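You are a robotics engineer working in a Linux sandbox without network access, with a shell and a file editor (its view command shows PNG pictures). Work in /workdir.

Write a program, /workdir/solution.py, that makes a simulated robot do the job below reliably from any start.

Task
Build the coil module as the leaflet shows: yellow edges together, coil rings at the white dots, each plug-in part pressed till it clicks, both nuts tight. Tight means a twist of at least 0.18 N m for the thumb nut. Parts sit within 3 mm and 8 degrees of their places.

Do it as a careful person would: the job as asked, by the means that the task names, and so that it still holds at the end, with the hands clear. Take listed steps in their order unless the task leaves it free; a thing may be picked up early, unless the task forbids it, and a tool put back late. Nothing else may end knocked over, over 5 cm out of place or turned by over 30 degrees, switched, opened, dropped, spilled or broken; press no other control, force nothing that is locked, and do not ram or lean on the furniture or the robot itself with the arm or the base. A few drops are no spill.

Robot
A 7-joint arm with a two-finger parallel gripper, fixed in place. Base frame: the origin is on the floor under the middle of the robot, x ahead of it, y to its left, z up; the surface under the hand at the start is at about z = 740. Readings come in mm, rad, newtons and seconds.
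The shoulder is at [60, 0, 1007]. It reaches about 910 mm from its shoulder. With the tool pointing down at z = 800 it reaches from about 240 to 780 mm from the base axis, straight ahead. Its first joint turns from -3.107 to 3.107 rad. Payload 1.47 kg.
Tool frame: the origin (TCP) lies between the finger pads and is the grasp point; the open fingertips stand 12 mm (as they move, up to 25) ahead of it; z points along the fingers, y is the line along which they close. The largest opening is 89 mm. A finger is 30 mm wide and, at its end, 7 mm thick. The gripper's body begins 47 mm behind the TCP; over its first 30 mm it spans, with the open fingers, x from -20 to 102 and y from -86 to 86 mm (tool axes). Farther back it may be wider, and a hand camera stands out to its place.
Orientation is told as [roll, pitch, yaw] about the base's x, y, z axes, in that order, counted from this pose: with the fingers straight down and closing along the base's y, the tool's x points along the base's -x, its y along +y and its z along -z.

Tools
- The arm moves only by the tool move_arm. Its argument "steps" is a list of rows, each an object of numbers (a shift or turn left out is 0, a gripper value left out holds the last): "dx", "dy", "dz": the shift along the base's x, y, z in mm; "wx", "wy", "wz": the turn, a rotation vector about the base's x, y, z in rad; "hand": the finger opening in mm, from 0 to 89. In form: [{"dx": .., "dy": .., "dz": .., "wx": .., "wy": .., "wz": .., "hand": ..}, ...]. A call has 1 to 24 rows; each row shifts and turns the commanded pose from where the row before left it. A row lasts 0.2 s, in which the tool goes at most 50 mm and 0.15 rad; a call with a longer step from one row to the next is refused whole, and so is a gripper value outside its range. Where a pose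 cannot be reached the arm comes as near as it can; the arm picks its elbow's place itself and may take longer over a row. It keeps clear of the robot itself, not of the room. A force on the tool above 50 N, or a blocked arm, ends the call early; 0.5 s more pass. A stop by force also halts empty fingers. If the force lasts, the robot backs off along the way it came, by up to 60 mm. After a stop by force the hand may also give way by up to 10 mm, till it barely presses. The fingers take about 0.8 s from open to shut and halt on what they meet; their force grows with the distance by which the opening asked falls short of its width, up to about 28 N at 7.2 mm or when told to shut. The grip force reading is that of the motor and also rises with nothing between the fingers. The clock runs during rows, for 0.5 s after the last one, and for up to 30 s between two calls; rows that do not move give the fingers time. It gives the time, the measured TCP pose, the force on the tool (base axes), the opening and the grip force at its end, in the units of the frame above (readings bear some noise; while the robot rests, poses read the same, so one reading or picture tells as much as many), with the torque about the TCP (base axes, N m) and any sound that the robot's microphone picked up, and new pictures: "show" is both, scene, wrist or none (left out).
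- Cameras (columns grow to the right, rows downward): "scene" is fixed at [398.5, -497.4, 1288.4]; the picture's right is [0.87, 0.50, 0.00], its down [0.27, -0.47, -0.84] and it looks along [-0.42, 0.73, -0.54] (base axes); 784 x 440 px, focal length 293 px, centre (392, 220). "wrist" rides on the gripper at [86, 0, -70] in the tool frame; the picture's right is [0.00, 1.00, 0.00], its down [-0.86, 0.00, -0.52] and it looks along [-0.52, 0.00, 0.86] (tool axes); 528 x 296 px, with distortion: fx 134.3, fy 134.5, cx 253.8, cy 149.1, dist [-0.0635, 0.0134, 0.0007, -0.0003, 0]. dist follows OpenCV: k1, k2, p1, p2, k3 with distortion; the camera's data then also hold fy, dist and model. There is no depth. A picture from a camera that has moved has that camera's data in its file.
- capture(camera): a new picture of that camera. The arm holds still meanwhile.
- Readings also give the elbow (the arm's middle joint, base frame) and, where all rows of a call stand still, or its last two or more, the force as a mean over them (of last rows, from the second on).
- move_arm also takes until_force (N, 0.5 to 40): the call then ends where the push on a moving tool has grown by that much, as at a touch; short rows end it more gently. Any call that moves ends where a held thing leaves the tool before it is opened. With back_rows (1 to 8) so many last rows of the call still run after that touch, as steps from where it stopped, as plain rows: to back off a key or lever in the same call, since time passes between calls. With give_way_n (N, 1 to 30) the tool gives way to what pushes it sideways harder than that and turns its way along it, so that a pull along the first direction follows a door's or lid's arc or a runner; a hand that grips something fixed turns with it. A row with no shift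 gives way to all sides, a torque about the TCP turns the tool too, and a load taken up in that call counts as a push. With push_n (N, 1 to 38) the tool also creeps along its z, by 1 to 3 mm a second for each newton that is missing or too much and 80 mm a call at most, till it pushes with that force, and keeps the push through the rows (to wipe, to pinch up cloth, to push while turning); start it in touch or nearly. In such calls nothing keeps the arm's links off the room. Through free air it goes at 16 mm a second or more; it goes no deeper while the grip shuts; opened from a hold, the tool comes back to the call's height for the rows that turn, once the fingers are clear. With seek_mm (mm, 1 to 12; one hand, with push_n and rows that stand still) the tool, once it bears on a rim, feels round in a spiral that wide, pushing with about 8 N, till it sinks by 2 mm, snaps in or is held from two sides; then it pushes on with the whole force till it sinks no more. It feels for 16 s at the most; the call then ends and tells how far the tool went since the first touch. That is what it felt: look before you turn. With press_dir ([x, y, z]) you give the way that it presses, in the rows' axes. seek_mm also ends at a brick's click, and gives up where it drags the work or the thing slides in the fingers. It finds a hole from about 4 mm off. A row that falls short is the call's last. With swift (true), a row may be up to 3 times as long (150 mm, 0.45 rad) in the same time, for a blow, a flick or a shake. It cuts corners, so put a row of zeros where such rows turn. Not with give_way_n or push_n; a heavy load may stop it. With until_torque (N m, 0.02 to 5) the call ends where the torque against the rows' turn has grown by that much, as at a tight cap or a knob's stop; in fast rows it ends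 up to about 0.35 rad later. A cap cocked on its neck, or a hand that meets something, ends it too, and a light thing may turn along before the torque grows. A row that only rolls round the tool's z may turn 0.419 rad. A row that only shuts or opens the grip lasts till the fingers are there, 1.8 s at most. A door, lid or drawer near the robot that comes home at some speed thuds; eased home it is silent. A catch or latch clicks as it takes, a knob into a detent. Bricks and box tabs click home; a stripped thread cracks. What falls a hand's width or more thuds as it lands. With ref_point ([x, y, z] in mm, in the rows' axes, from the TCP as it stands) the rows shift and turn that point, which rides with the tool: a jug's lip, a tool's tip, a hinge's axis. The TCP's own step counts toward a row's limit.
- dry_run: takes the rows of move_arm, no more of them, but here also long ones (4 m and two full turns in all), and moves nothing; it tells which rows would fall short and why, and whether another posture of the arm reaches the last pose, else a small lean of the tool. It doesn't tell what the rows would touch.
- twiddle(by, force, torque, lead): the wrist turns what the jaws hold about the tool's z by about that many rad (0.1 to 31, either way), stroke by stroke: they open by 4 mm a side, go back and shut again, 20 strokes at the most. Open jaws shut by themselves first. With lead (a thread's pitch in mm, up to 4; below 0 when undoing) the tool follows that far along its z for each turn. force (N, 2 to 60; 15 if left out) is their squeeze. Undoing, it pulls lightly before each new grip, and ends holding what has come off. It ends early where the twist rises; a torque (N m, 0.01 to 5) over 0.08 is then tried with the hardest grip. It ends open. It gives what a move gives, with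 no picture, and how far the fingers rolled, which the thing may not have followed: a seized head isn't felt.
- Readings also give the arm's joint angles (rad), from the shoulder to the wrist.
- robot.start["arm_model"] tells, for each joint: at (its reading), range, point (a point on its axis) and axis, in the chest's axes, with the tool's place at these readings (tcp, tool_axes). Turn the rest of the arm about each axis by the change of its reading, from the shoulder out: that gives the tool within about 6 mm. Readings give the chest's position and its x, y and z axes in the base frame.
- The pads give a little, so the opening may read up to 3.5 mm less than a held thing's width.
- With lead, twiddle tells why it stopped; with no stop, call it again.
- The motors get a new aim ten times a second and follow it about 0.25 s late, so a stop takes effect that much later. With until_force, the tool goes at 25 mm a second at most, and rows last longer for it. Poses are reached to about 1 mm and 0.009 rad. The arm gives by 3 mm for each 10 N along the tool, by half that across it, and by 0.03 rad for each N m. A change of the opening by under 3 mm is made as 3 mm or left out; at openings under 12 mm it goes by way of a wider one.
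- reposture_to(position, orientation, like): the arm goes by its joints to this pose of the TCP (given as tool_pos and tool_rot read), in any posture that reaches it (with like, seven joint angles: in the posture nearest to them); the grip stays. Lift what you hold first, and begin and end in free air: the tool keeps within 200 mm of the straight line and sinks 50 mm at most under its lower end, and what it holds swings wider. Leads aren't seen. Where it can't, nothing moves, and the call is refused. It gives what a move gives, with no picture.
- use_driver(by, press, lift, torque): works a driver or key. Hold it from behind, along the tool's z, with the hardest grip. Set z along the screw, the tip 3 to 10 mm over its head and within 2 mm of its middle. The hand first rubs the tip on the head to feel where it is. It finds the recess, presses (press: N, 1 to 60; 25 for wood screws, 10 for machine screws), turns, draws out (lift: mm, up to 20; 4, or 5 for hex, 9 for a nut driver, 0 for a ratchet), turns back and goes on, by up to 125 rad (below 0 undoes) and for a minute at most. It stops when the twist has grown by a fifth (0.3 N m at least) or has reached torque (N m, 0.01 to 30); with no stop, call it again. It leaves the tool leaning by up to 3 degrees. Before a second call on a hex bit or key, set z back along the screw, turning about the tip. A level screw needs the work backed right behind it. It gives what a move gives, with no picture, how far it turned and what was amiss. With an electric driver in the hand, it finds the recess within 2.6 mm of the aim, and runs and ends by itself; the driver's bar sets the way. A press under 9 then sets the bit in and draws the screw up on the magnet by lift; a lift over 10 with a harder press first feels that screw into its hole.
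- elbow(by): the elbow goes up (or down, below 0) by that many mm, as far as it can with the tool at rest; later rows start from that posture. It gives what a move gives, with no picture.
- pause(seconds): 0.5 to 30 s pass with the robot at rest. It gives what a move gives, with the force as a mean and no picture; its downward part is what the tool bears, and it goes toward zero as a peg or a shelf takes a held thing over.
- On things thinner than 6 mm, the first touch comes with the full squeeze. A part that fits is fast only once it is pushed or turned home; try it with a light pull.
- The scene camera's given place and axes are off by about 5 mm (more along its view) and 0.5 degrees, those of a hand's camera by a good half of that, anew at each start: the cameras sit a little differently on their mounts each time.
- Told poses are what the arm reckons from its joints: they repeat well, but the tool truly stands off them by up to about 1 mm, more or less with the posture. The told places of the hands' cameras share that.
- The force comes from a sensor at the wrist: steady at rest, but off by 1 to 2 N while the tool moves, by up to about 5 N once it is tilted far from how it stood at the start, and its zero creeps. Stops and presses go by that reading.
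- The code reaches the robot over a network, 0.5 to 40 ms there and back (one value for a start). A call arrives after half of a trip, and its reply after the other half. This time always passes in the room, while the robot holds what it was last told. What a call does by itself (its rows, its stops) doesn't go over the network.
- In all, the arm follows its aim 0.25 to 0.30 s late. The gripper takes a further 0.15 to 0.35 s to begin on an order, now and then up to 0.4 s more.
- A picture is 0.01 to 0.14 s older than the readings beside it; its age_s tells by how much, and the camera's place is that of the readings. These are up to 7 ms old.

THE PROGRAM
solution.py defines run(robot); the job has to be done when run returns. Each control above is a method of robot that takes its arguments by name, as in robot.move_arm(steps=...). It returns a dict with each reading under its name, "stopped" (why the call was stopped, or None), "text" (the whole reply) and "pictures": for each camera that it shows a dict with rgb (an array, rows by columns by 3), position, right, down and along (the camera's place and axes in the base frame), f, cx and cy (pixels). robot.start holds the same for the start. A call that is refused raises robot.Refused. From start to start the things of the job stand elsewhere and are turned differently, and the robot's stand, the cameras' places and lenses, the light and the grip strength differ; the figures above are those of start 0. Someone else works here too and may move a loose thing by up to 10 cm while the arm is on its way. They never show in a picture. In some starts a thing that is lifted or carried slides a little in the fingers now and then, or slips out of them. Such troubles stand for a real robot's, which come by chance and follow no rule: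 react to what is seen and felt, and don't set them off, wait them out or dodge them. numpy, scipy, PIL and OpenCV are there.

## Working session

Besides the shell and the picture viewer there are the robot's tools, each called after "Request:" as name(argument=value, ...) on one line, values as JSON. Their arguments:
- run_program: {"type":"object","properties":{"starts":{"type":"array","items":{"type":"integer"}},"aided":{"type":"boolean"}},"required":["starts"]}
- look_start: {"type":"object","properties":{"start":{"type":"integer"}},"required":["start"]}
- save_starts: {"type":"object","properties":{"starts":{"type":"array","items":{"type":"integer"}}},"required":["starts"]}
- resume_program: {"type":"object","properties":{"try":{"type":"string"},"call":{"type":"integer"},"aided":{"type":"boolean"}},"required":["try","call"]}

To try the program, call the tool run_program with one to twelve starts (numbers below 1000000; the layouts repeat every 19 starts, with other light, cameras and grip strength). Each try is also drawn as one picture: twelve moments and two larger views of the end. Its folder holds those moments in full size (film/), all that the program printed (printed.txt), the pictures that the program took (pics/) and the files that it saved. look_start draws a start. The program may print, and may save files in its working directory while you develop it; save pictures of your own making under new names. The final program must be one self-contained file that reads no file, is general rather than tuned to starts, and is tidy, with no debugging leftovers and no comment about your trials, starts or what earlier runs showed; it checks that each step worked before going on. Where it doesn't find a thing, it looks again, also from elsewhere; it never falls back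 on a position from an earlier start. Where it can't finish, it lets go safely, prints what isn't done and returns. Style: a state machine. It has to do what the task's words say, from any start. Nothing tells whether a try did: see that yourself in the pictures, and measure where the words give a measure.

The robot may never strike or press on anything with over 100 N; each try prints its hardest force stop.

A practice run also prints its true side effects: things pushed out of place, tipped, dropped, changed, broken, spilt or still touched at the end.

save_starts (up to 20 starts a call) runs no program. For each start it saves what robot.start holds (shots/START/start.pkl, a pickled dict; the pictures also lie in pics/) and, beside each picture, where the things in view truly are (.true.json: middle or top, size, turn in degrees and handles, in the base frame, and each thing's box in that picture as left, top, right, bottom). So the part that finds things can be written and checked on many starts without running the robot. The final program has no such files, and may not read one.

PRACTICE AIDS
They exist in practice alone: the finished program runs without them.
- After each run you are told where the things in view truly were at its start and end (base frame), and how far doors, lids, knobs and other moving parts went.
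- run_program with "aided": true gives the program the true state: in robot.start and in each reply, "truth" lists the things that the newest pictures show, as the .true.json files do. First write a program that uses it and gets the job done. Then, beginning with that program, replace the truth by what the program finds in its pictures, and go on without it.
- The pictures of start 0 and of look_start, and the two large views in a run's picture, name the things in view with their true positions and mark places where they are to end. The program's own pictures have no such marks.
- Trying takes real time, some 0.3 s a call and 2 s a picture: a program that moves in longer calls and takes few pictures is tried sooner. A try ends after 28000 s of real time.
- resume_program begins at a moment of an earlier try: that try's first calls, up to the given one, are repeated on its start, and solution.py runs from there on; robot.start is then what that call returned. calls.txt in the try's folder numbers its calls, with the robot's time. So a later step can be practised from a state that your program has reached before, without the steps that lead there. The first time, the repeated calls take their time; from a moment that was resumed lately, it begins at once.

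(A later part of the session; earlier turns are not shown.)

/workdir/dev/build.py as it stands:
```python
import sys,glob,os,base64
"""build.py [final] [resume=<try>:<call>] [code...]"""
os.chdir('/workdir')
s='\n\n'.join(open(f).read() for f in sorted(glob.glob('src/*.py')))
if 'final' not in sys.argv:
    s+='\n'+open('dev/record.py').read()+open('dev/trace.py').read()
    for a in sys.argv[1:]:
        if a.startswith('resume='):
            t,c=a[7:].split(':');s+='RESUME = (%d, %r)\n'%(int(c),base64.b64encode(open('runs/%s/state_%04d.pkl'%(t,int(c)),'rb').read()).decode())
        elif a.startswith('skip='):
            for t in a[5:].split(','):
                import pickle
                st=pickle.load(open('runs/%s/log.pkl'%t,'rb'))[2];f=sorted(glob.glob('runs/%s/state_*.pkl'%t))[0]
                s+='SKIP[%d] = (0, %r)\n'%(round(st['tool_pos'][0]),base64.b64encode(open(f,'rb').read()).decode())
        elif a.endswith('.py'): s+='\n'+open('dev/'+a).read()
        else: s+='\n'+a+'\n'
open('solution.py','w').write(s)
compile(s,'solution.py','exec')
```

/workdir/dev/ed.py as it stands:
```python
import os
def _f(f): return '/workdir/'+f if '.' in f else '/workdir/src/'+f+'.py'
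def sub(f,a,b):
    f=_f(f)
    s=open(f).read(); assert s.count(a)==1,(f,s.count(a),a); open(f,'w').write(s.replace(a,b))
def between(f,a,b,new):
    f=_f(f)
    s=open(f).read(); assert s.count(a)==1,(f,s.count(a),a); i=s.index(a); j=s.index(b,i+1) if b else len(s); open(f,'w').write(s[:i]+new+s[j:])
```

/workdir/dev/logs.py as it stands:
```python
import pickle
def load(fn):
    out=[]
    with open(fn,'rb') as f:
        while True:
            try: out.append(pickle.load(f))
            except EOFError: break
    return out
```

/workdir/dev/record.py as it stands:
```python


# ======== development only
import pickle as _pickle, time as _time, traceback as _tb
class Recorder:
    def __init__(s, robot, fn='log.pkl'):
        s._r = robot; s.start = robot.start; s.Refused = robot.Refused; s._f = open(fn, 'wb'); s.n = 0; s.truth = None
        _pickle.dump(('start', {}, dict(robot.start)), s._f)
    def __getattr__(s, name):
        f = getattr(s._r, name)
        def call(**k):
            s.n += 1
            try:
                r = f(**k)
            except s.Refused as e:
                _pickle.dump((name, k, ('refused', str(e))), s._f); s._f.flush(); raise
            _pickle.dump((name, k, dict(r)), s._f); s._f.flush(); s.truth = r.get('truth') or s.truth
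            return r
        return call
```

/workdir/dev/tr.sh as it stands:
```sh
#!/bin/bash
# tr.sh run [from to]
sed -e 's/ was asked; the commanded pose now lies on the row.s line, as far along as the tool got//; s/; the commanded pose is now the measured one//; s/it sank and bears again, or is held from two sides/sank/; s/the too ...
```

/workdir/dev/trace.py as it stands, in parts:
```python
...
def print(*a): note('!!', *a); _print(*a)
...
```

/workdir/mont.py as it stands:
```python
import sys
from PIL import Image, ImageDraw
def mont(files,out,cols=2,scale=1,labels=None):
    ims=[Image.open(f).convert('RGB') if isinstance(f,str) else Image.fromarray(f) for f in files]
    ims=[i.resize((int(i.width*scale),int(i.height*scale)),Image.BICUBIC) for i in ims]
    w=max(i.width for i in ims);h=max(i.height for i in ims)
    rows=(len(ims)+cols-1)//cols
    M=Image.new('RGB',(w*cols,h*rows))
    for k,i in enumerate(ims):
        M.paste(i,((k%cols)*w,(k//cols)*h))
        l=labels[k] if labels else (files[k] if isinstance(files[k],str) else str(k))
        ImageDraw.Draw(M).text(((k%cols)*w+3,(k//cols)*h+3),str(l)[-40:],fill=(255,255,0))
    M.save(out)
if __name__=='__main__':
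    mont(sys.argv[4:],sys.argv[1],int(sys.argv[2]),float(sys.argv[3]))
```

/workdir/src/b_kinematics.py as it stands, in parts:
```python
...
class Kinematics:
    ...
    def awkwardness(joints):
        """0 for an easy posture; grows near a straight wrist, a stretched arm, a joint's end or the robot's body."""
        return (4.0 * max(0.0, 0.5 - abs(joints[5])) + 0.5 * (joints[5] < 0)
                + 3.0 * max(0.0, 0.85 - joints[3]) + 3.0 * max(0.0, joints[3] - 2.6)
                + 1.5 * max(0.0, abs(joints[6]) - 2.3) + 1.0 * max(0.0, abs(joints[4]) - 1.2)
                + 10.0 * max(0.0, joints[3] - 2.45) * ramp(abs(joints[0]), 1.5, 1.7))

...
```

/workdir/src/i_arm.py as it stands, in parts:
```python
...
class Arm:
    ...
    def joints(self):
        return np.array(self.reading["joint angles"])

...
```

View /workdir/runs/026_start47/film.png

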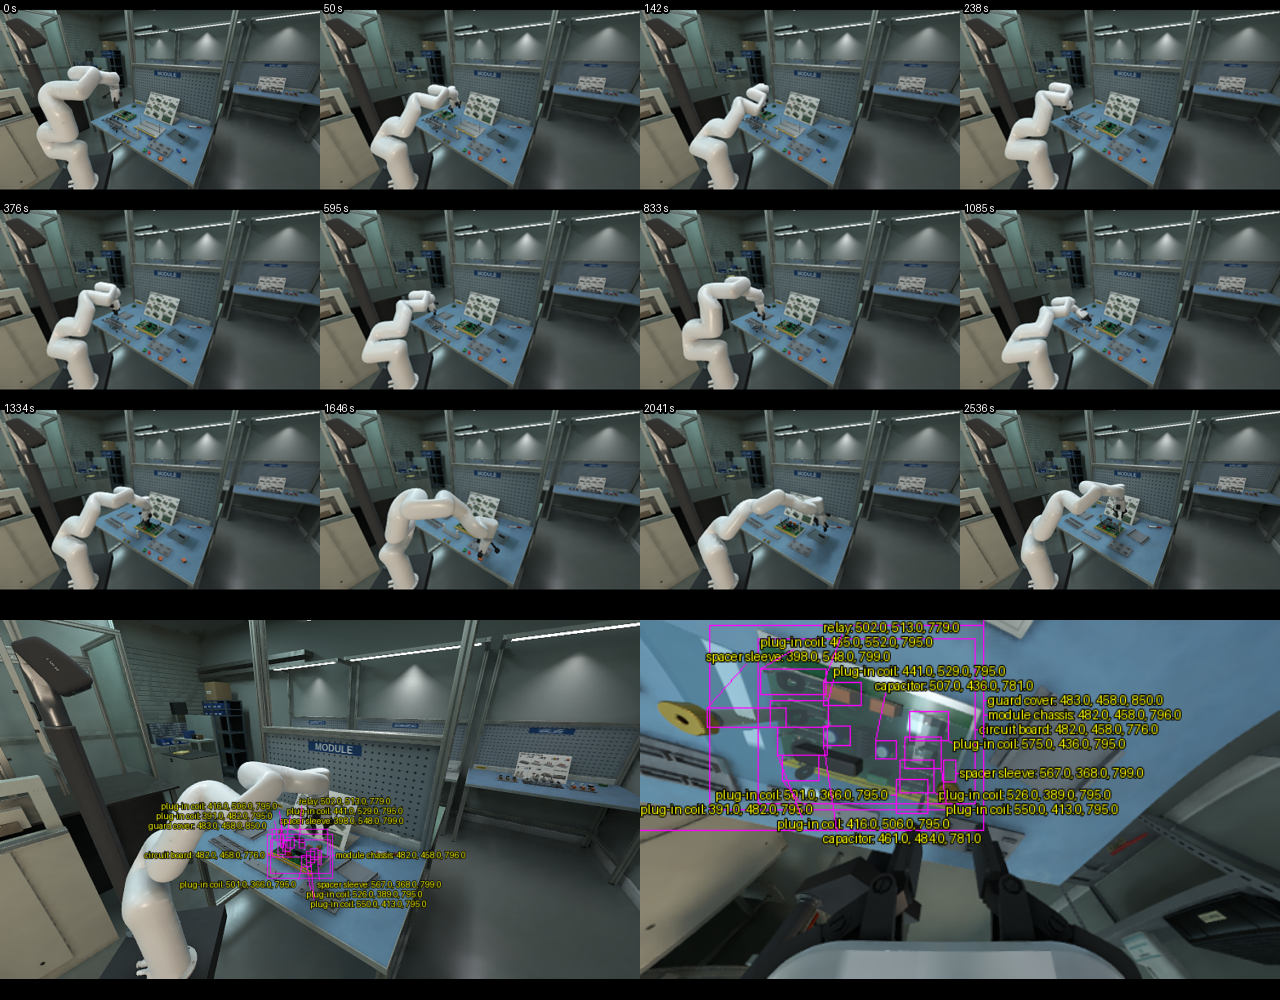

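```bash
cd /workdir; W=170 dev/tr.sh 026_start23 | awk '/^\[45[0-9] /,/^\[54[0-9] /' | cut -c1-170 | head -60; echo; W=170 dev/tr.sh 026_start47 | grep -A22 "stop fuse" | cut -c1-150 | head -50
```

```text
    stop fuse w29 o37/41 lean 27>60 c3.8 hold [  0.  -25.   30.6]
      953 {'uf': 6} F[-0.3  0.  -0.4] gap 37.2   
      954 0.0 F[ 0.1 -0.1 -0.3] gap 29.2   
      in_hand [-3.4 -0.   1.3] [ 0.  -1.2 -0. ]
[968 t=1857 r=2466] set_down
      969 {'uf': 3} F[ 0.6  0.  -0.1] gap 29.2 left 4.9 off [ 0.5 -0.2]  #7: touch 
      974 {'uf': 3} F[ 0.4 -0.1  0.3] gap 29.2 left -3.0 off [1.  1.6]  #8: touch 
      975 41.0 F[ 0.5  0.  -0.5] gap 41.2 left -3.2 off [1.  1.5]   
    FIT fuse w9 o21/21 lean 0>0 c0.6 hold [ 4.   0.  35.8]
      988 {'uf': 6} F[ 0.1  0.1 -0.3] gap 21.1   
      989 0.0 F[ 0.   0.  -0.1] gap 9.2   
      in_hand [-0.  -0.   0.7] [-0.  -0.3  0. ]
      module by 1 0.36 [-0.3 -0.1  0. ] -0.12
      module by 1 0.26 [0.1 0.3 0. ] 0.16
[998 t=1898 r=2528] plug
      1000 {'uf': 3} F[0.1 0.3 0.6] gap 9.2 left 8.5 off [0.4 0.1]  #6: touch 
      1001 {'push_n': 10} F[-2.9 -3.4  9.1] gap 9.2 left 6.5 off [0.7 0.3]   
      1002 {'push_n': 20} F[-1.2 -0.9 10.2] gap 9.2 left 0.4 off [1.4 1.3] snap  
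      1003 21.0 F[ 0.2  0.4 -0.3] gap 21.1 left 0.4 off [1.2 1.1]   
[1004 t=1906 r=2550] inspect
    sleeve 0.63 at [361.3 340.2 787.9] tilt 1 
    FIT sleeve w15 o27/27 lean 1>0 c0.0 hold [ 0.  -2.  72.5]
      1021 {'uf': 6} F[ 0.1  0.1 -0.3] gap 27.1   
```

```bash
cd /workdir/dev; export OMP_NUM_THREADS=1; cat > x.py <<'EOF'
from base import *
L=load('runs/026_start23/log.pkl')
for i in range(772,794):
    n,k,r=L[i]
    if n=='capture': continue
    print(i,n,np.array(k.get('position',[])),np.array(k.get('like',[])),'->',(np.array(r['tool_pos']),np.array(r['joint angles'])) if isinstance(r,dict) else r[1][-40:])
EOF
python x.py; grep -n "stop terminal\|FIT terminal" ../runs/026_start23/trace.txt
```

```text
772 move_arm [] [] -> (array([ 379. , -233.7,  767. ]), array([ 0.05,  0.69, -0.02,  2.51,  1.43, -0.93,  0.08]))
773 move_arm [] [] -> (array([ 379.1, -233.8,  781.2]), array([ 0.05,  0.64, -0.02,  2.52,  1.46, -0.93,  0.02]))
774 move_arm [] [] -> (array([ 378.8, -233.9,  808.2]), array([ 0.05,  0.55, -0.02,  2.54,  1.52, -0.92, -0.08]))
775 move_arm [] [] -> (array([ 378.5, -234. ,  925.1]), array([ 0.02,  0.17, -0.01,  2.48,  1.82, -0.97, -0.61]))
776 reposture_to [ 480.32 -266.69  891.33] [-0.28  0.09 -0.    2.44  1.45 -0.27 -0.08] -> (array([ 481. , -266.9,  891.2]), array([-0.15,  0.09, -0.14,  2.43,  1.48, -0.26, -0.1 ]))
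777 reposture_to [ 495.86 -252.83  900.59] [-0.58  0.   -0.    2.4   1.09  0.43  0.45] -> it found no way there; nothing moved
778 reposture_to [ 397.25 -213.85  919.64] [-0.89 -0.09 -0.    2.36  0.72  1.13  0.98] -> it found no way there; nothing moved
779 move_arm [] [] -> (array([ 396.8, -214.1,  807.2]), array([-1.79,  1.07,  1.23,  1.89,  2.7 , -0.85, -1.36]))
780 move_arm [] [] -> (array([ 396.9, -213.6,  947.5]), array([-1.89,  0.98,  1.55,  1.8 ,  2.76, -1.11, -1.19]))
781 reposture_to [ 474.84 -369.5   841.04] [-1.56  0.61  1.03  1.98  2.07 -0.34 -0.45] -> (array([ 475.1, -370. ,  841.6]), array([-1.56,  0.62,  1.04,  1.97,  2.08, -0.35, -0.47]))
782 reposture_to [ 527.36 -353.59  912.6 ] [-1.23  0.24  0.52  2.15  1.38  0.43  0.29] -> it found no way there; nothing moved
783 reposture_to [ 397.25 -213.85  947.46] [-0.9  -0.13 -0.    2.32  0.7   1.2   1.03] -> it found no way there; nothing moved
784 move_arm [] [] -> (array([ 379. , -233.5,  805.6]), array([-0.71,  0.73,  0.69,  2.52,  1.34, -1.36, -0.13]))
785 move_arm [] [] -> (array([ 379. , -233.3,  838.8]), array([-0.74,  0.6 ,  0.76,  2.54,  1.43, -1.31, -0.22]))
786 reposture_to [ 378.63 -233.68  839.81] [ 0.03  0.43  0.    2.54  1.6  -0.93 -0.2 ] -> (array([ 378.6, -234. ,  839.6]), array([ 0.04,  0.43, -0.01,  2.55,  1.58, -0.93, -0.19]))
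787 move_arm [] [] -> (array([ 378.9, -233.3,  806.1]), array([ 0.04,  0.55, -0.01,  2.53,  1.52, -0.93, -0.07]))
788 move_arm [] [] -> (array([ 378. , -234.2,  796.8]), array([ 0.05,  0.59, -0.02,  2.54,  1.49, -0.93, -0.02]))
790 move_arm [] [] -> (array([ 379.4, -233. ,  780.6]), array([ 0.06,  0.66, -0.02,  2.53,  1.45, -0.95,  0.06]))
791 move_arm [] [] -> (array([ 378.9, -233.4,  781.7]), array([ 0.06,  0.65, -0.02,  2.52,  1.46, -0.94,  0.05]))
792 move_arm [] [] -> (array([ 378.6, -234. ,  781. ]), array([ 0.06,  0.67, -0.02,  2.52,  1.46, -0.95,  0.05]))
793 move_arm [] [] -> (array([ 379.2, -233.2,  780.4]), array([ 0.06,  0.66, -0.02,  2.53,  1.45, -0.95,  0.06]))
333:    stop terminal w31 o43/43 lean 54>38 c3.4 hold [ 0.  21.3 32.2]
352:    stop terminal w31 o43/43 lean 31>60 c3.9 hold [ 0.  23.6 28.8]
362:    FIT terminal w14 o26/26 lean 0>0 c0.3 hold [-0.   0.  36.5]
```

```bash
cd /workdir; n=$(grep -n "^\[477 " runs/026_start23/trace.txt | cut -d: -f1); sed -n "$((n-16)),$((n+32))p" runs/026_start23/trace.txt | sed -e 's/ was asked; the commanded pose now lies on the row.s line, as far along as the tool got//; s/; the commanded pose is now the measured one//' | cut -c1-200; cd dev; cat > x.py <<'EOF'
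from base import *
L=load('runs/026_start23/log.pkl')
for i in list(range(473,500))+list(range(506,525)):
    n,k,r=L[i]
    if 'mean force' in r and n=='move_arm': print(i,np.array(r['tool_pos']),np.array(r['mean force']))
EOF
python x.py
```

```text
[448 t=832 r=1179] set_down
      449 {'until_force': 3} F[-0.1  0.5  0.9] gap 6.8 left -1.4 off [-0.2  0.5]  #10: touch 
      450 19.0 F[0.  0.1 0.6] gap 18.8 left -1.5 off [-0.2  0.5]   
[451 t=837 r=1184] plan
    FIT coil w7 o19/19 lean 0>0 c0.8 hold [19.   0.  65.2]
[451 t=837 r=1185] pick
      463 {'until_force': 6} F[0.  0.2 0.8] gap 18.8   
      464 0.0 F[0.2 0.3 1. ] gap 6.5   
[465 t=860 r=1204] carry
      in_hand [2.4 0.  4.4] [-0.   4.8  0. ]
      module by 1 0.42 [0.3 0.2 0. ] -0.07
      module by 1 0.41 [ 0.1 -0.   0. ] 0.04
[473 t=872 r=1229] plug
      475 {'until_force': 3} F[0.3 0.1 1.2] gap 6.5 left 4.2 off [ 0.6 -0.4]  #8: touch 
      476 {'push_n': 24, 'seek_mm': 4} F[-0.8 -6.3 10.7] gap 6.8 left 3.6 off [-2.6 -1.8]   the tool went since the first touch: [-2.3, -1.1, -0.4]
      477 {'push_n': 32} F[-2.1 -5.7 25.4] gap 6.8 left 2.3 off [ 2.2 -1.6]   
[477 t=894 r=1290] draw_out
[498 t=912 r=1325] try_again
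[499 t=912 r=1328] carry
      in_hand [-2.4 -0.  -5.6] [-0.  -3.7  0. ]
      module by 1 0.44 [-0.1 -0.   0. ] -0.02
      module by 1 0.42 [-0.1 -0.2  0. ] -0.02
[507 t=920 r=1343] plug
      509 {'until_force': 3} F[0.1 0.  1.2] gap 6.5 left 8.4 off [-0.  -0.7]  #5: touch 
      510 {'push_n': 24, 'seek_mm': 4} F[-1.1 -3.5  8.8] gap 6.8 left 7.7 off [-1.4 -0.6]   the tool went since the first touch: [-0.3, 0.5, -0.6]
[510 t=940 r=1396] draw_out
[523 t=951 r=1418] try_again
[524 t=952 r=1419] carry
      in_hand [-1.5  0.  -2.8] [-0. -4. -0.]
      module by 1 0.43 [0.4 0.5 0. ] 0.03
      module by 1 0.42 [ 0.2 -0.2  0. ] -0.13
[532 t=960 r=1434] plug
      534 {'until_force': 3} F[0.5 0.  1.5] gap 6.5 left 9.2 off [ 0.6 -0.2]  #5: touch 
      535 {'push_n': 24, 'seek_mm': 4} F[0.2 0.3 1.7] gap 6.5 left 1.7 off [0.3 0.3] snap #3: it sank and bears again, or is held from two sides the tool went since the first touch: [1.0, -0.4, -6.7]
      536 19.0 F[0.2 0.1 0.4] gap 18.8 left 0.9 off [ 0.8 -0. ]   
[537 t=968 r=1448] count_in
[537 t=968 r=1448] choose
[537 t=968 r=1448] inspect
    capacitor 0.65 at [ 351.  -137.   748.3] tilt 90 
[549 t=990 r=1469] plan
    stop capacitor w18 o30/30 lean 22>68 c3.0 hold [  0.  -21.9  28.7]
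[549 t=990 r=1472] pick
      556 {'until_force': 6} F[0.4 0.1 0.8] gap 29.5   
      557 0.0 F[-0.1  0.2  0.6] gap 18.0   
[558 t=1007 r=1484] carry
      in_hand [-2.4 -0.   0.4] [ 0.  -0.4 -0. ]
[562 t=1019 r=1499] set_down
      563 {'until_force': 3} F[0.7 0.3 0.7] gap 18.0 left 0.3 off [0.1 0.8]  #9: touch 
      564 30.0 F[0.5 0.3 0.7] gap 29.5 left 0.6 off [-0.   0.8]   
474 [693.3  20.4 845.3] [-0.15 -0.03  0.36]
476 [691.9  18.9 834.8] [-0.01 -0.6   8.53]
477 [696.1  19.1 833.5] [-3.26 -6.32 22.02]
478 [696.2  19.1 833.4] [-1.14 -5.75 25.76]
480 [695.4  19.4 833.7] [ 3.76 -4.84 14.89]
482 [695.4  19.5 833.7] [ 4.09 -3.72  9.92]
484 [694.9  20.4 833.9] [ 3.42 -2.65  6.79]
486 [693.9  21.  833.8] [ 2.66 -2.04  5.97]
488 [693.5  21.4 833.8] [ 1.52 -1.13  4.06]
490 [693.3  21.3 833.9] [ 1.21 -0.9   3.24]
492 [693.1  21.5 834.4] [ 0.01 -0.12  0.63]
494 [692.5  21.7 838.2] [ 0.2  -0.16  0.34]
496 [692.6  21.5 842.2] [0.19 0.08 0.52]
498 [692.9  21.7 845.9] [ 0.38 -0.01  0.68]
508 [693.6  20.7 839.2] [0.35 0.08 0.53]
510 [693.1  20.  833.2] [ 0.45 -0.28  8.59]
511 [693.1  20.  833.2] [-1.15 -3.58  8.6 ]
513 [692.9  20.5 833.3] [ 1.03 -2.73  4.66]
515 [692.8  21.3 833.3] [ 0.5  -1.87  3.51]
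517 [692.5  23.  833.2] [ 0.19 -0.43  1.51]
519 [692.2  22.9 836.6] [-0.02 -0.09  0.35]
521 [691.9  22.9 840.3] [0.2  0.01 0.42]
523 [692.2  22.7 845.2] [0.05 0.12 0.76]
```

```bash
cd /workdir/dev; cat > e.py <<'EOF'
from ed import *
sub('b_kinematics','''abs(joints[5])) + 0.5 * (joints[5] < 0)''','''abs(joints[5])) + (0.5 + 4.0 * max(0.0, joints[3] - 2.3)) * (joints[5] < 0)''')
EOF
python e.py; cd ..; python dev/build.py "LIMIT=30"
```

```text
(no output)
```

Request:
run_program(starts=[48,24,30,31])

```text
start 48: the program ran to its end; ended at 2097 s after 1025 calls; force stops 0; side effects: none; picture: runs/027_start48/film.png
truly, at the start (base frame, mm): module chassis middle [398.0, 479.0, 796.0], turned -49.0 degrees; circuit board middle [99.0, 761.0, 776.0], turned -39.0 degrees; spacer sleeve middle [190.0, 426.0, 788.0], turned -37.0 degrees; spacer sleeve middle [334.0, 319.0, 788.0], turned -37.0 degrees; guard cover middle [748.0, 380.0, 771.0], turned 51.0 degrees; plug-in coil middle [-24.0, 638.0, 783.0], turned -45.0 degrees; plug-in coil middle [-37.0, 552.0, 747.0], turned -44.0 degrees; plug-in coil middle [42.0, 500.0, 747.0], turned 28.0 degrees; plug-in coil middle [102.0, 447.0, 750.0], turned -15.0 degrees; plug-in coil middle [10.0, 672.0, 783.0], turned -45.0 degrees; plug-in coil middle [54.0, 628.0, 783.0], turned -45.0 degrees; plug-in coil middle [79.0, 566.0, 783.0], turned 156.0 degrees; plug-in coil middle [142.0, 540.0, 783.0], turned -45.0 degrees; capacitor middle [383.0, 130.0, 749.0], turned 40.0 degrees; capacitor middle [454.0, 69.0, 749.0], turned -108.0 degrees; relay middle [361.0, 206.0, 753.0], turned -26.0 degrees
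truly, at the end (base frame, mm): module chassis middle [398.0, 478.0, 796.0], turned -49.0 degrees; circuit board middle [398.0, 477.0, 776.0], turned -49.0 degrees; spacer sleeve middle [479.0, 384.0, 799.0], turned 26.0 degrees; spacer sleeve middle [318.0, 572.0, 799.0], turned -50.0 degrees; guard cover middle [399.0, 478.0, 853.0], turned -49.0 degrees; plug-in coil middle [490.0, 451.0, 795.0], turned -50.0 degrees; plug-in coil middle [334.0, 528.0, 795.0], turned -49.0 degrees; plug-in coil middle [385.0, 572.0, 795.0], turned -49.0 degrees; plug-in coil middle [360.0, 550.0, 795.0], turned -50.0 degrees; plug-in coil middle [464.0, 428.0, 795.0], turned -50.0 degrees; plug-in coil middle [439.0, 406.0, 796.0], turned -50.0 degrees; plug-in coil middle [308.0, 506.0, 795.0], turned -49.0 degrees; plug-in coil middle [412.0, 384.0, 795.0], turned -50.0 degrees; capacitor middle [378.0, 504.0, 782.0], turned -106.0 degrees; capacitor middle [421.0, 454.0, 782.0], turned -53.0 degrees; relay middle [454.0, 492.0, 779.0], turned 131.0 degrees
pick: the coil is not as it was seen
pick: the capacitor is not as it was seen
The coil module is built.

start 24: the program ran to its end; ended at 1049 s after 600 calls; force stops 0; side effects: none; picture: runs/027_start24/film.png
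truly, at the start (base frame, mm): module chassis middle [405.0, 399.0, 796.0], turned -48.0 degrees; circuit board middle [156.0, 733.0, 776.0], turned -47.0 degrees; spacer sleeve middle [226.0, 318.0, 788.0], turned -45.0 degrees; spacer sleeve middle [354.0, 191.0, 788.0], turned -45.0 degrees; guard cover middle [723.0, 144.0, 772.0], turned 90.0 degrees; plug-in coil middle [-27.0, 500.0, 747.0], turned 164.0 degrees; plug-in coil middle [34.0, 448.0, 752.0], turned 105.0 degrees; plug-in coil middle [90.0, 469.0, 783.0], turned -43.0 degrees; plug-in coil middle [135.0, 426.0, 783.0], turned -43.0 degrees; plug-in coil middle [-15.0, 640.0, 752.0], turned -12.0 degrees; plug-in coil middle [146.0, 562.0, 751.0], turned 81.0 degrees; plug-in coil middle [123.0, 504.0, 783.0], turned -43.0 degrees; plug-in coil middle [200.0, 538.0, 750.0], turned 172.0 degrees; capacitor middle [418.0, 202.0, 749.0], turned -9.0 degrees; capacitor middle [350.0, 275.0, 749.0], turned 45.0 degrees; relay middle [569.0, -52.0, 746.0], turned 174.0 degrees
truly, at the end (base frame, mm): module chassis middle [405.0, 399.0, 796.0], turned -48.0 degrees; circuit board middle [405.0, 400.0, 776.0], turned -48.0 degrees; spacer sleeve middle [226.0, 318.0, 788.0], turned -45.0 degrees; spacer sleeve middle [354.0, 191.0, 788.0], turned -45.0 degrees; guard cover middle [723.0, 144.0, 772.0], turned 90.0 degrees; plug-in coil middle [409.0, 512.0, 763.0], turned -48.0 degrees; plug-in coil middle [497.0, 375.0, 795.0], turned -48.0 degrees; plug-in coil middle [422.0, 307.0, 795.0], turned -48.0 degrees; plug-in coil middle [365.0, 471.0, 795.0], turned -48.0 degrees; plug-in coil middle [473.0, 352.0, 795.0], turned -48.0 degrees; plug-in coil middle [341.0, 449.0, 795.0], turned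 -47.0 degrees; plug-in coil middle [447.0, 329.0, 795.0], turned -48.0 degrees; plug-in coil middle [315.0, 426.0, 795.0], turned -49.0 degrees; capacitor middle [418.0, 202.0, 749.0], turned -9.0 degrees; capacitor middle [350.0, 275.0, 749.0], turned 45.0 degrees; relay middle [569.0, -52.0, 746.0], turned 174.0 degrees
Not done: 1 x coil, and the steps after it.

start 30: the program ran to its end; ended at 2209 s after 1030 calls; force stops 0; side effects: none; picture: runs/027_start30/film.png
truly, at the start (base frame, mm): module chassis middle [414.0, 403.0, 796.0], turned -43.0 degrees; circuit board middle [206.0, 648.0, 776.0], turned -52.0 degrees; spacer sleeve middle [237.0, 323.0, 788.0], turned -43.0 degrees; spacer sleeve middle [369.0, 201.0, 788.0], turned -43.0 degrees; guard cover middle [670.0, 173.0, 767.0], turned 44.0 degrees; plug-in coil middle [-57.0, 477.0, 745.0], turned -43.0 degrees; plug-in coil middle [-1.0, 438.0, 747.0], turned -49.0 degrees; plug-in coil middle [73.0, 395.0, 752.0], turned -103.0 degrees; plug-in coil middle [146.0, 358.0, 750.0], turned -117.0 degrees; plug-in coil middle [37.0, 600.0, 752.0], turned 38.0 degrees; plug-in coil middle [92.0, 521.0, 783.0], turned -43.0 degrees; plug-in coil middle [138.0, 479.0, 783.0], turned -43.0 degrees; plug-in coil middle [229.0, 393.0, 752.0], turned -141.0 degrees; capacitor middle [400.0, 185.0, 749.0], turned -18.0 degrees; capacitor middle [316.0, 125.0, 749.0], turned -70.0 degrees; relay middle [534.0, 264.0, 746.0], turned -12.0 degrees
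truly, at the end (base frame, mm): module chassis middle [414.0, 403.0, 796.0], turned -43.0 degrees; circuit board middle [415.0, 403.0, 776.0], turned -43.0 degrees; spacer sleeve middle [506.0, 320.0, 799.0], turned 27.0 degrees; spacer sleeve middle [323.0, 488.0, 799.0], turned 107.0 degrees; guard cover middle [415.0, 403.0, 850.0], turned -43.0 degrees; plug-in coil middle [509.0, 387.0, 795.0], turned -43.0 degrees; plug-in coil middle [346.0, 446.0, 795.0], turned -43.0 degrees; plug-in coil middle [322.0, 421.0, 795.0], turned -43.0 degrees; plug-in coil middle [392.0, 496.0, 795.0], turned -43.0 degrees; plug-in coil middle [486.0, 362.0, 795.0], turned -44.0 degrees; plug-in coil middle [440.0, 312.0, 795.0], turned -43.0 degrees; plug-in coil middle [463.0, 337.0, 795.0], turned -43.0 degrees; plug-in coil middle [369.0, 471.0, 795.0], turned -43.0 degrees; capacitor middle [441.0, 382.0, 782.0], turned -166.0 degrees; capacitor middle [392.0, 427.0, 781.0], turned -30.0 degrees; relay middle [431.0, 459.0, 779.0], turned -43.0 degrees
The coil module is built.

start 31: the program ran to its end; ended at 2845 s after 1360 calls; force stops 0; side effects: none; picture: runs/027_start31/film.png
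truly, at the start (base frame, mm): module chassis middle [441.0, 411.0, 796.0], turned -47.0 degrees; circuit board middle [238.0, 767.0, 776.0], turned -30.0 degrees; spacer sleeve middle [270.0, 387.0, 788.0], turned -51.0 degrees; spacer sleeve middle [383.0, 247.0, 788.0], turned -51.0 degrees; guard cover middle [756.0, 147.0, 771.0], turned 118.0 degrees; plug-in coil middle [22.0, 664.0, 747.0], turned 103.0 degrees; plug-in coil middle [44.0, 596.0, 754.0], turned 136.0 degrees; plug-in coil middle [82.0, 431.0, 747.0], turned 132.0 degrees; plug-in coil middle [176.0, 413.0, 747.0], turned 120.0 degrees; plug-in coil middle [63.0, 702.0, 747.0], turned -64.0 degrees; plug-in coil middle [160.0, 642.0, 751.0], turned 133.0 degrees; plug-in coil middle [206.0, 577.0, 773.0], turned 125.0 degrees; plug-in coil middle [260.0, 556.0, 747.0], turned -169.0 degrees; capacitor middle [553.0, 488.0, 749.0], turned 62.0 degrees; capacitor middle [574.0, 99.0, 759.0], turned 65.0 degrees; relay middle [405.0, 132.0, 746.0], turned 34.0 degrees
truly, at the end (base frame, mm): module chassis middle [441.0, 411.0, 796.0], turned -46.0 degrees; circuit board middle [442.0, 411.0, 776.0], turned -47.0 degrees; spacer sleeve middle [527.0, 321.0, 799.0], turned 20.0 degrees; spacer sleeve middle [356.0, 501.0, 799.0], turned -6.0 degrees; guard cover middle [442.0, 411.0, 850.0], turned 134.0 degrees; plug-in coil middle [510.0, 366.0, 795.0], turned -47.0 degrees; plug-in coil middle [351.0, 435.0, 795.0], turned -47.0 degrees; plug-in coil middle [375.0, 458.0, 795.0], turned -47.0 degrees; plug-in coil middle [535.0, 389.0, 795.0], turned -47.0 degrees; plug-in coil middle [400.0, 482.0, 795.0], turned -47.0 degrees; plug-in coil middle [485.0, 342.0, 795.0], turned -47.0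 degrees; plug-in coil middle [461.0, 319.0, 795.0], turned -47.0 degrees; plug-in coil middle [424.0, 505.0, 795.0], turned -46.0 degrees; capacitor middle [466.0, 389.0, 781.0], turned -38.0 degrees; capacitor middle [421.0, 437.0, 781.0], turned -40.0 degrees; relay middle [461.0, 466.0, 779.0], turned -47.0 degrees
try_again: the coil does not go in
pick: the fuse is not between the pads as it should be
pick: the fuse is not between the pads as it should be
The coil module is built.
```

```bash
cd /workdir; W=200 dev/tr.sh 027_start24 | tail -32; echo; W=220 dev/tr.sh 027_start48 | grep -v "module by" | tail -52
```

```text
      module by 1 0.41 [ 0.2  0.2 -0. ] -0.05
[507 t=944 r=1533] plug
      509 {'uf': 3} F[-0.2  0.2  0.6] gap 6.8 left 6.8 off [0.2 0.2]  #6: touch 
      510 {'push_n': 24, 'seek_mm': 4} F[-0.7 -0.6  1.6] gap 6.8 left -3.0 off [-8.2 -1.1]  #3: sank went [-7.1, 0.5, -9.7]
      511 {'push_n': 32} F[ 0.9 -0.5 20.2] gap 6.8 left -4.9 off [-3.8  3.8]   
[511 t=961 r=1578] draw_out
[532 t=979 r=1617] try_again
      in_hand [ -3.5  -0.  -13.3] [-0. -4.  0.]
      module by 1 0.41 [-0.5 -0.5 -0. ] 0.11
      module by 1 0.41 [0.4 0.2 0. ] -0.13
[541 t=988 r=1636] plug
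      543 {'uf': 3} F[-0.1  0.7 -0.1] gap 6.8 left 15.4 off [2.7 2.3]  #4: touch 
      544 {'push_n': 24, 'seek_mm': 4} F[-0.4  0.  -0.3] gap 6.4 left 5.6 off [2.4 1.3]  #3: sank went [1.1, -0.2, -9.8]
      545 {'push_n': 32} F[ 1.   0.3 15.3] gap 6.4 left 0.3 off [6.8 5.6]   
[545 t=995 r=1656] draw_out
[564 t=1011 r=1693] press_anew
      565 19.0 F[-0.2  0.9 -0.1] gap 18.8 left -6.5 off [8.7 7.4]   
      567 0.0 F[ 0.   0.6 -0.4] gap 0.0 left -3.2 off [-2.2 -2.4]   
      568 {'push_n': 20} F[-1.9 -1.5  9.1] gap 0.0 left -14.8 off [-1.2 -1.2]   
      569 {'push_n': 34} F[ -8.5 -13.   33.7] gap 0.0 left -15.1 off [-0.8 -0.8]   
[569 t=1018 r=1704] draw_out
[581 t=1028 r=1730] press_anew
      582 19.0 F[ 0.6 -0.1  1.7] gap 18.8 left -13.8 off [-1.2 -1.4]   
      584 0.0 F[-0.4  0.7 -0.4] gap 0.0 left -4.9 off [-3.4 -2.4]   
      585 {'push_n': 20} F[-2.6 -3.  12.9] gap 0.0 left -14.8 off [-2.  -1.3]   
      586 {'push_n': 34} F[ -9.2 -12.3  34.5] gap 0.0 left -15.1 off [-1.9 -1. ]   
[586 t=1035 r=1742] draw_out
[598 t=1045 r=1765] press_anew
      599 19.0 F[0.4 0.2 2.1] gap 18.8 left -13.7 off [-2.1 -1.6]   
[600 t=1048 r=1770] give_up
!! Not done: 1 x coil, and the steps after it.
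END 511 MB 222 s cpu 8

      seating -0.5 0.38
[902 t=1670 r=2541] inspect
    sleeve 0.64 at [189.9 426.1 787.4] tilt 0 
    FIT sleeve w15 o27/23 lean 0>0 c0.2 hold [ 0.  -4.  72.5]
      919 {'uf': 6} F[-0.5 -0.1 -0.8] gap 27.3   
      920 0.0 F[-0.8 -0.2 -0.5] gap 14.9   
      in_hand [ 0.2  0.  -0.6] [0.  0.3 0. ]
[927 t=1724 r=2609] thread
      928 {'uf': 5} F[-0.6  0.1 -0.7] gap 14.9 left 1.8 off [-0.2  0. ]   
      929 {'uf': 5} F[-0.5 -0.2 -0.1] gap 14.9 left 0.9 off [-0.1  0.5]  #2: touch 
      930 23.0 F[-0.5  0.1 -0.3] gap 22.9 left 0.7 off [-0.  -0.5]   
      seating -1.0 0.38
[932 t=1733 r=2623] inspect
    cover 0.53 at [747.3 379.9 771.6] tilt 1 
    FIT cover w16 o28/28 lean 23>23 c2.4 hold [-5.4  0.  33.3]
      945 {'uf': 6} F[-1.   0.8  1. ] gap 28.5   
      946 0.0 F[-0.9  0.7  1. ] gap 16.1   
      in_hand [ 0.2 -0.   0.7] [-0.   0.4  0. ]
[959 t=1782 r=2685] thread
      960 {'uf': 5} F[-1.5  0.6 -2.1] gap 16.1 left 3.6 off [-0.  1.]  #8: touch 
      961 {'push_n': 5} F[-1.7  0.4  3.6] gap 16.1 left 3.2 off [0.1 1.1]   
      962 28.0 F[-0.6  0.  -1. ] gap 27.6 left 3.1 off [-0.  1.]   
      seating 3.0 0.47
[964 t=1791 r=2711] inspect
    nut 0.79 at [321.2 240.4 747.5] tilt 0 
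    FIT nut w26 o38/38 lean 0>0 c0.5 hold [ 0.   0.  28.2]
      980 {'uf': 6} F[-0.4  0.  -0.5] gap 37.5   
      981 0.0 F[-0.4  0.  -0.2] gap 25.7   
      in_hand [-0.1 -0.   0. ] [-0.   0.3 -0. ]
[987 t=1839 r=2805] screw
      988 {'uf': 3} F[-0.8  0.3 -0.4] gap 25.7 left 4.9 off [-1.2  0.8]  #7: touch 
      989 {'push_n': 6} F[-4.3 -4.4  6.9] gap 25.7 left 4.9 off [-1.1  0.8]   
      990 {'by': 25, 'lead': 1.0, 'torque': 0.27} F[-0.3  0.  -0.6] gap 38.1 left 0.9 off [-0.6  2.1]   moment: [0.0, -0.04, -0.01] | fingers rolled: 18.151 | strokes: 7
      991 {'by': 25, 'lead': 1.0, 'torque': 0.27} F[-0.4  0.2 -0.5] gap 38.1 left -0.2 off [-1.4  1.1]  the twist at the wrist rose to the torque asked for moment: [-0.04, -0.05, -0.01] | fingers rolled: 4.957 | strokes:
      992 38.0 F[-0.5  0.2 -0.8] gap 38.1 left -0.2 off [-1.4  1.1]   
      seating 2.0 0.64
[994 t=1945 r=3219] inspect
    nut 0.78 at [224.5 297.2 747.5] tilt 0 
    FIT nut w26 o38/38 lean 0>0 c0.7 hold [ 0.   0.  28.2]
      1010 {'uf': 6} F[-0.4  0.  -0.6] gap 38.1   
      1011 0.0 F[-0.5  0.3 -0.4] gap 26.0   
      in_hand [-0.2  0.  -0.6] [-0.  1.  0.]
[1017 t=1991 r=3298] screw
      1018 {'uf': 3} F[-0.4  0.  -0.2] gap 26.0 left 5.4 off [0.  0.5]  #8: touch 
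      1019 {'push_n': 6} F[-1.6 -1.8  7.6] gap 26.0 left 5.4 off [0.1 0.6]   
      1020 {'by': 25, 'lead': 1.0, 'torque': 0.27} F[-0.5 -0.3 -0.7] gap 39.7 left 2.9 off [-1.2 -0.1]   moment: [0.05, -0.06, 0.0] | fingers rolled: 19.024 | strokes: 7
      1021 {'by': 25, 'lead': 1.0, 'torque': 0.27} F[-0.4  0.  -0.4] gap 38.4 left 1.7 off [0.9 0.7]  the twist at the wrist rose to the torque asked for moment: [-0.01, -0.05, 0.0] | fingers rolled: 4.067 | strokes: 4
      1022 38.0 F[-0.4 -0.2 -0.5] gap 38.4 left 1.7 off [0.9 0.7]   
      seating 1.0 0.56
[1024 t=2096 r=3620] finish
!! The coil module is built.
END 482 MB 364 s cpu 20
```

```bash
cd /workdir; W=200 dev/tr.sh 027_start24 | tail -62 | head -32; echo; for r in runs/02[3467]_*; do grep -A14 "FIT cover" $r/trace.txt | grep -A5 "thread" | grep -o "push_n.*left [-0-9.]* off \[[^]]*\]\|until_force.*left [-0-9.]* off \[[^]]*\]\|seating.*" | sed 's/.*left/left/' | tr '\n' '|'; echo " $r"; done
```

```text
      in_hand [-0.5  0.   4.1] [-0.  -1.1 -0. ]
      module by 1 0.48 [ 0.  -0.2 -0. ] 0.03
      module by 1 0.48 [ 0.1 -0.3  0. ] 0.10
[421 t=795 r=1280] plug
      423 {'uf': 3} F[-0.1  0.3  0.3] gap 6.8 left 8.9 off [-0.2  0.7]  #5: touch 
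      424 {'push_n': 24, 'seek_mm': 4} F[-0.8 -0.6  2.3] gap 6.8 left 0.5 off [-0.6  0.7] snap #3: sank went [2.4, 0.2, -7.0]
      425 19.0 F[0.  0.4 0.1] gap 18.8 left -0.4 off [0.2 1.8]   
[426 t=807 r=1306] inspect
    coil 0.50 at [-27.4 500.  746.9] tilt 84 
    stop coil w7 o19/19 lean 2>83 c2.6 hold [19.  18.5 54.9]
      446 {'uf': 6} F[-0.3  0.2  0.1] gap 18.8   
      447 0.0 F[0.  0.3 0. ] gap 6.4   
      in_hand [-1.6 -0.   0.3] [-0.   0.2  0. ]
[454 t=861 r=1362] set_down
      455 {'uf': 3} F[-0.8 -1.4  0.7] gap 6.8 left 5.1 off [0.1 0.5]  #7: touch 
      456 19.0 F[-0.5 -1.1  0.1] gap 18.8 left 5.1 off [0.1 0.5]   
    FIT coil w7 o19/19 lean 0>0 c0.8 hold [19.   0.  65.2]
      467 {'uf': 6} F[0.  0.4 0.2] gap 18.8   
      468 0.0 F[0.  0.4 0.3] gap 6.8   
      in_hand [ 3.1 -0.   7.2] [ 0.   7.4 -0. ]
      module by 1 0.40 [-0.4  0.9  0. ] 0.14
      module by 1 0.41 [0.2 0.2 0. ] -0.07
[474 t=896 r=1402] plug
      476 {'uf': 3} F[0.2 0.1 0.2] gap 6.4 left 1.5 off [ 0.3 -0. ]  #8: touch 
      477 {'push_n': 24, 'seek_mm': 4} F[ 2.5 -4.4 11.2] gap 6.8 left 0.5 off [-0.6 -2.7]   went [-0.4, -2.1, -0.9]
      478 {'push_n': 32} F[ 2.9 -5.  24.7] gap 6.8 left -1.2 off [3.3 1.1]   
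[478 t=918 r=1466] draw_out
[499 t=936 r=1514] try_again
      in_hand [-1.3  0.  -2.6] [ 0.  -1.6  0. ]
      module by 1 0.42 [-0.5 -0.5 -0. ] 0.11
      module by 1 0.41 [ 0.2  0.2 -0. ] -0.05
[507 t=944 r=1533] plug

left -1.2 off [0.  0.2]|left -1.3 off [0.1 0.2]|seating 0.5 0.44| runs/023_start1
left 1.5 off [-0.1  1. ]|left 0.5 off [0.8 1. ]|seating 0.0 0.43| runs/023_start15
left 1.7 off [-0.6  0.3]|left 1.7 off [-0.1  0.8]|seating 0.5 0.42| runs/023_start16
left 1.2 off [0.2 0.9]|left 1.2 off [0.5 0.6]|seating 1.5 0.46| runs/023_start7
left 3.0 off [ 0.1 -0.1]|left 1.8 off [-0.2  0.2]|seating 1.5 0.47| runs/024_start19
left 1.6 off [-0.5 -0.3]|left 1.6 off [-0.5  0.2]|seating -0.5 0.40| runs/024_start25
 runs/024_start28
 runs/024_start29
left 4.2 off [0.2 0.2]|left 1.9 off [ 0.  -0.4]|seating 2.0 0.49| runs/026_start21
left 4.0 off [-0.5  0.8]|left 1.7 off [-0.8  0.5]|seating 1.0 0.47| runs/026_start22
left 1.4 off [0.6 0.2]|left 1.4 off [0.1 0.6]|seating 0.5 0.44| runs/026_start23
left 3.8 off [-0.1 -0.6]|left 1.2 off [ 0.5 -0.4]|seating 1.0 0.42| runs/026_start47
 runs/027_start24
left 4.7 off [ 0.5 -0.4]|left 2.0 off [0.9 0.4]|seating 0.0 0.47| runs/027_start30
left 2.6 off [0.2 0.1]|left 1.3 off [ 0.  -0.2]|seating 1.5 0.44| runs/027_start31
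left 3.6 off [-0.  1.]|left 3.2 off [0.1 1.1]|seating 3.0 0.47| runs/027_start48
```

```bash
cd /workdir; for r in runs/02[467]_*; do awk '/FIT|stop /{k=$2; w=$3; t=$1} /in_hand/{print t,k,w,$0}' $r/trace.txt | sed 's/ truth.*//; s/[][]/ /g' | awk -v r=$r '{d=sqrt($5*$5+$6*$6+$7*$7); a=sqrt($8*$8+$9*$9+$10*$10); if(d>3.2||a>3) print r,$1,$2,$3,$5,$6,$7,"ang",$9}'; done | sed 's/runs.//' | grep FIT
```

```text
024_start25 FIT coil w2 0.1 0. 3.4 ang -0.1
024_start28 FIT coil w2 -0.2 0. -4.3 ang -0.2
024_start28 FIT coil w2 0.2 -0. 4.2 ang -0.3
024_start28 FIT relay w13 0. -0. 4.3 ang 1.4
024_start29 FIT coil w7 0.2 -0. 4.4 ang 0.9
024_start29 FIT capacitor w18 1.3 -0. -1.3 ang 4.3
026_start21 FIT coil w7 0.5 0. 3.2 ang 1.3
026_start21 FIT cover w16 -1.5 0. 4.5 ang 0.1
026_start22 FIT coil w2 0.4 0. 5. ang -1.6
026_start22 FIT coil w2 0.1 -0. 4.2 ang 0.3
026_start23 FIT coil w7 2.4 0. 4.4 ang 4.8
026_start23 FIT coil w7 -2.4 -0. -5.6 ang -3.7
026_start23 FIT coil w7 -1.5 0. -2.8 ang -4.
026_start47 FIT cover w60 -0.6 -0. 1.1 ang -3.5
027_start24 FIT coil w2 0.2 0. 4. ang -0.9
027_start24 FIT coil w7 -0.5 0. 4.1 ang -1.1
027_start24 FIT coil w7 3.1 -0. 7.2 ang 7.4
027_start24 FIT coil w7 -3.5 -0. -13.3 ang -4.
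027_start30 FIT coil w2 0.1 0. 5.1 ang 0.3
027_start30 FIT coil w2 0.4 -0. 3.7 ang -2.2
027_start31 FIT coil w7 2.8 -0. 3.6 ang 6.9
027_start31 FIT coil w7 -2.7 -0. -4.4 ang -4.5
027_start31 FIT coil w7 -1.8 -0. -6.8 ang -3.3
027_start48 FIT coil w2 0.5 0. 4.1 ang -3.4
```

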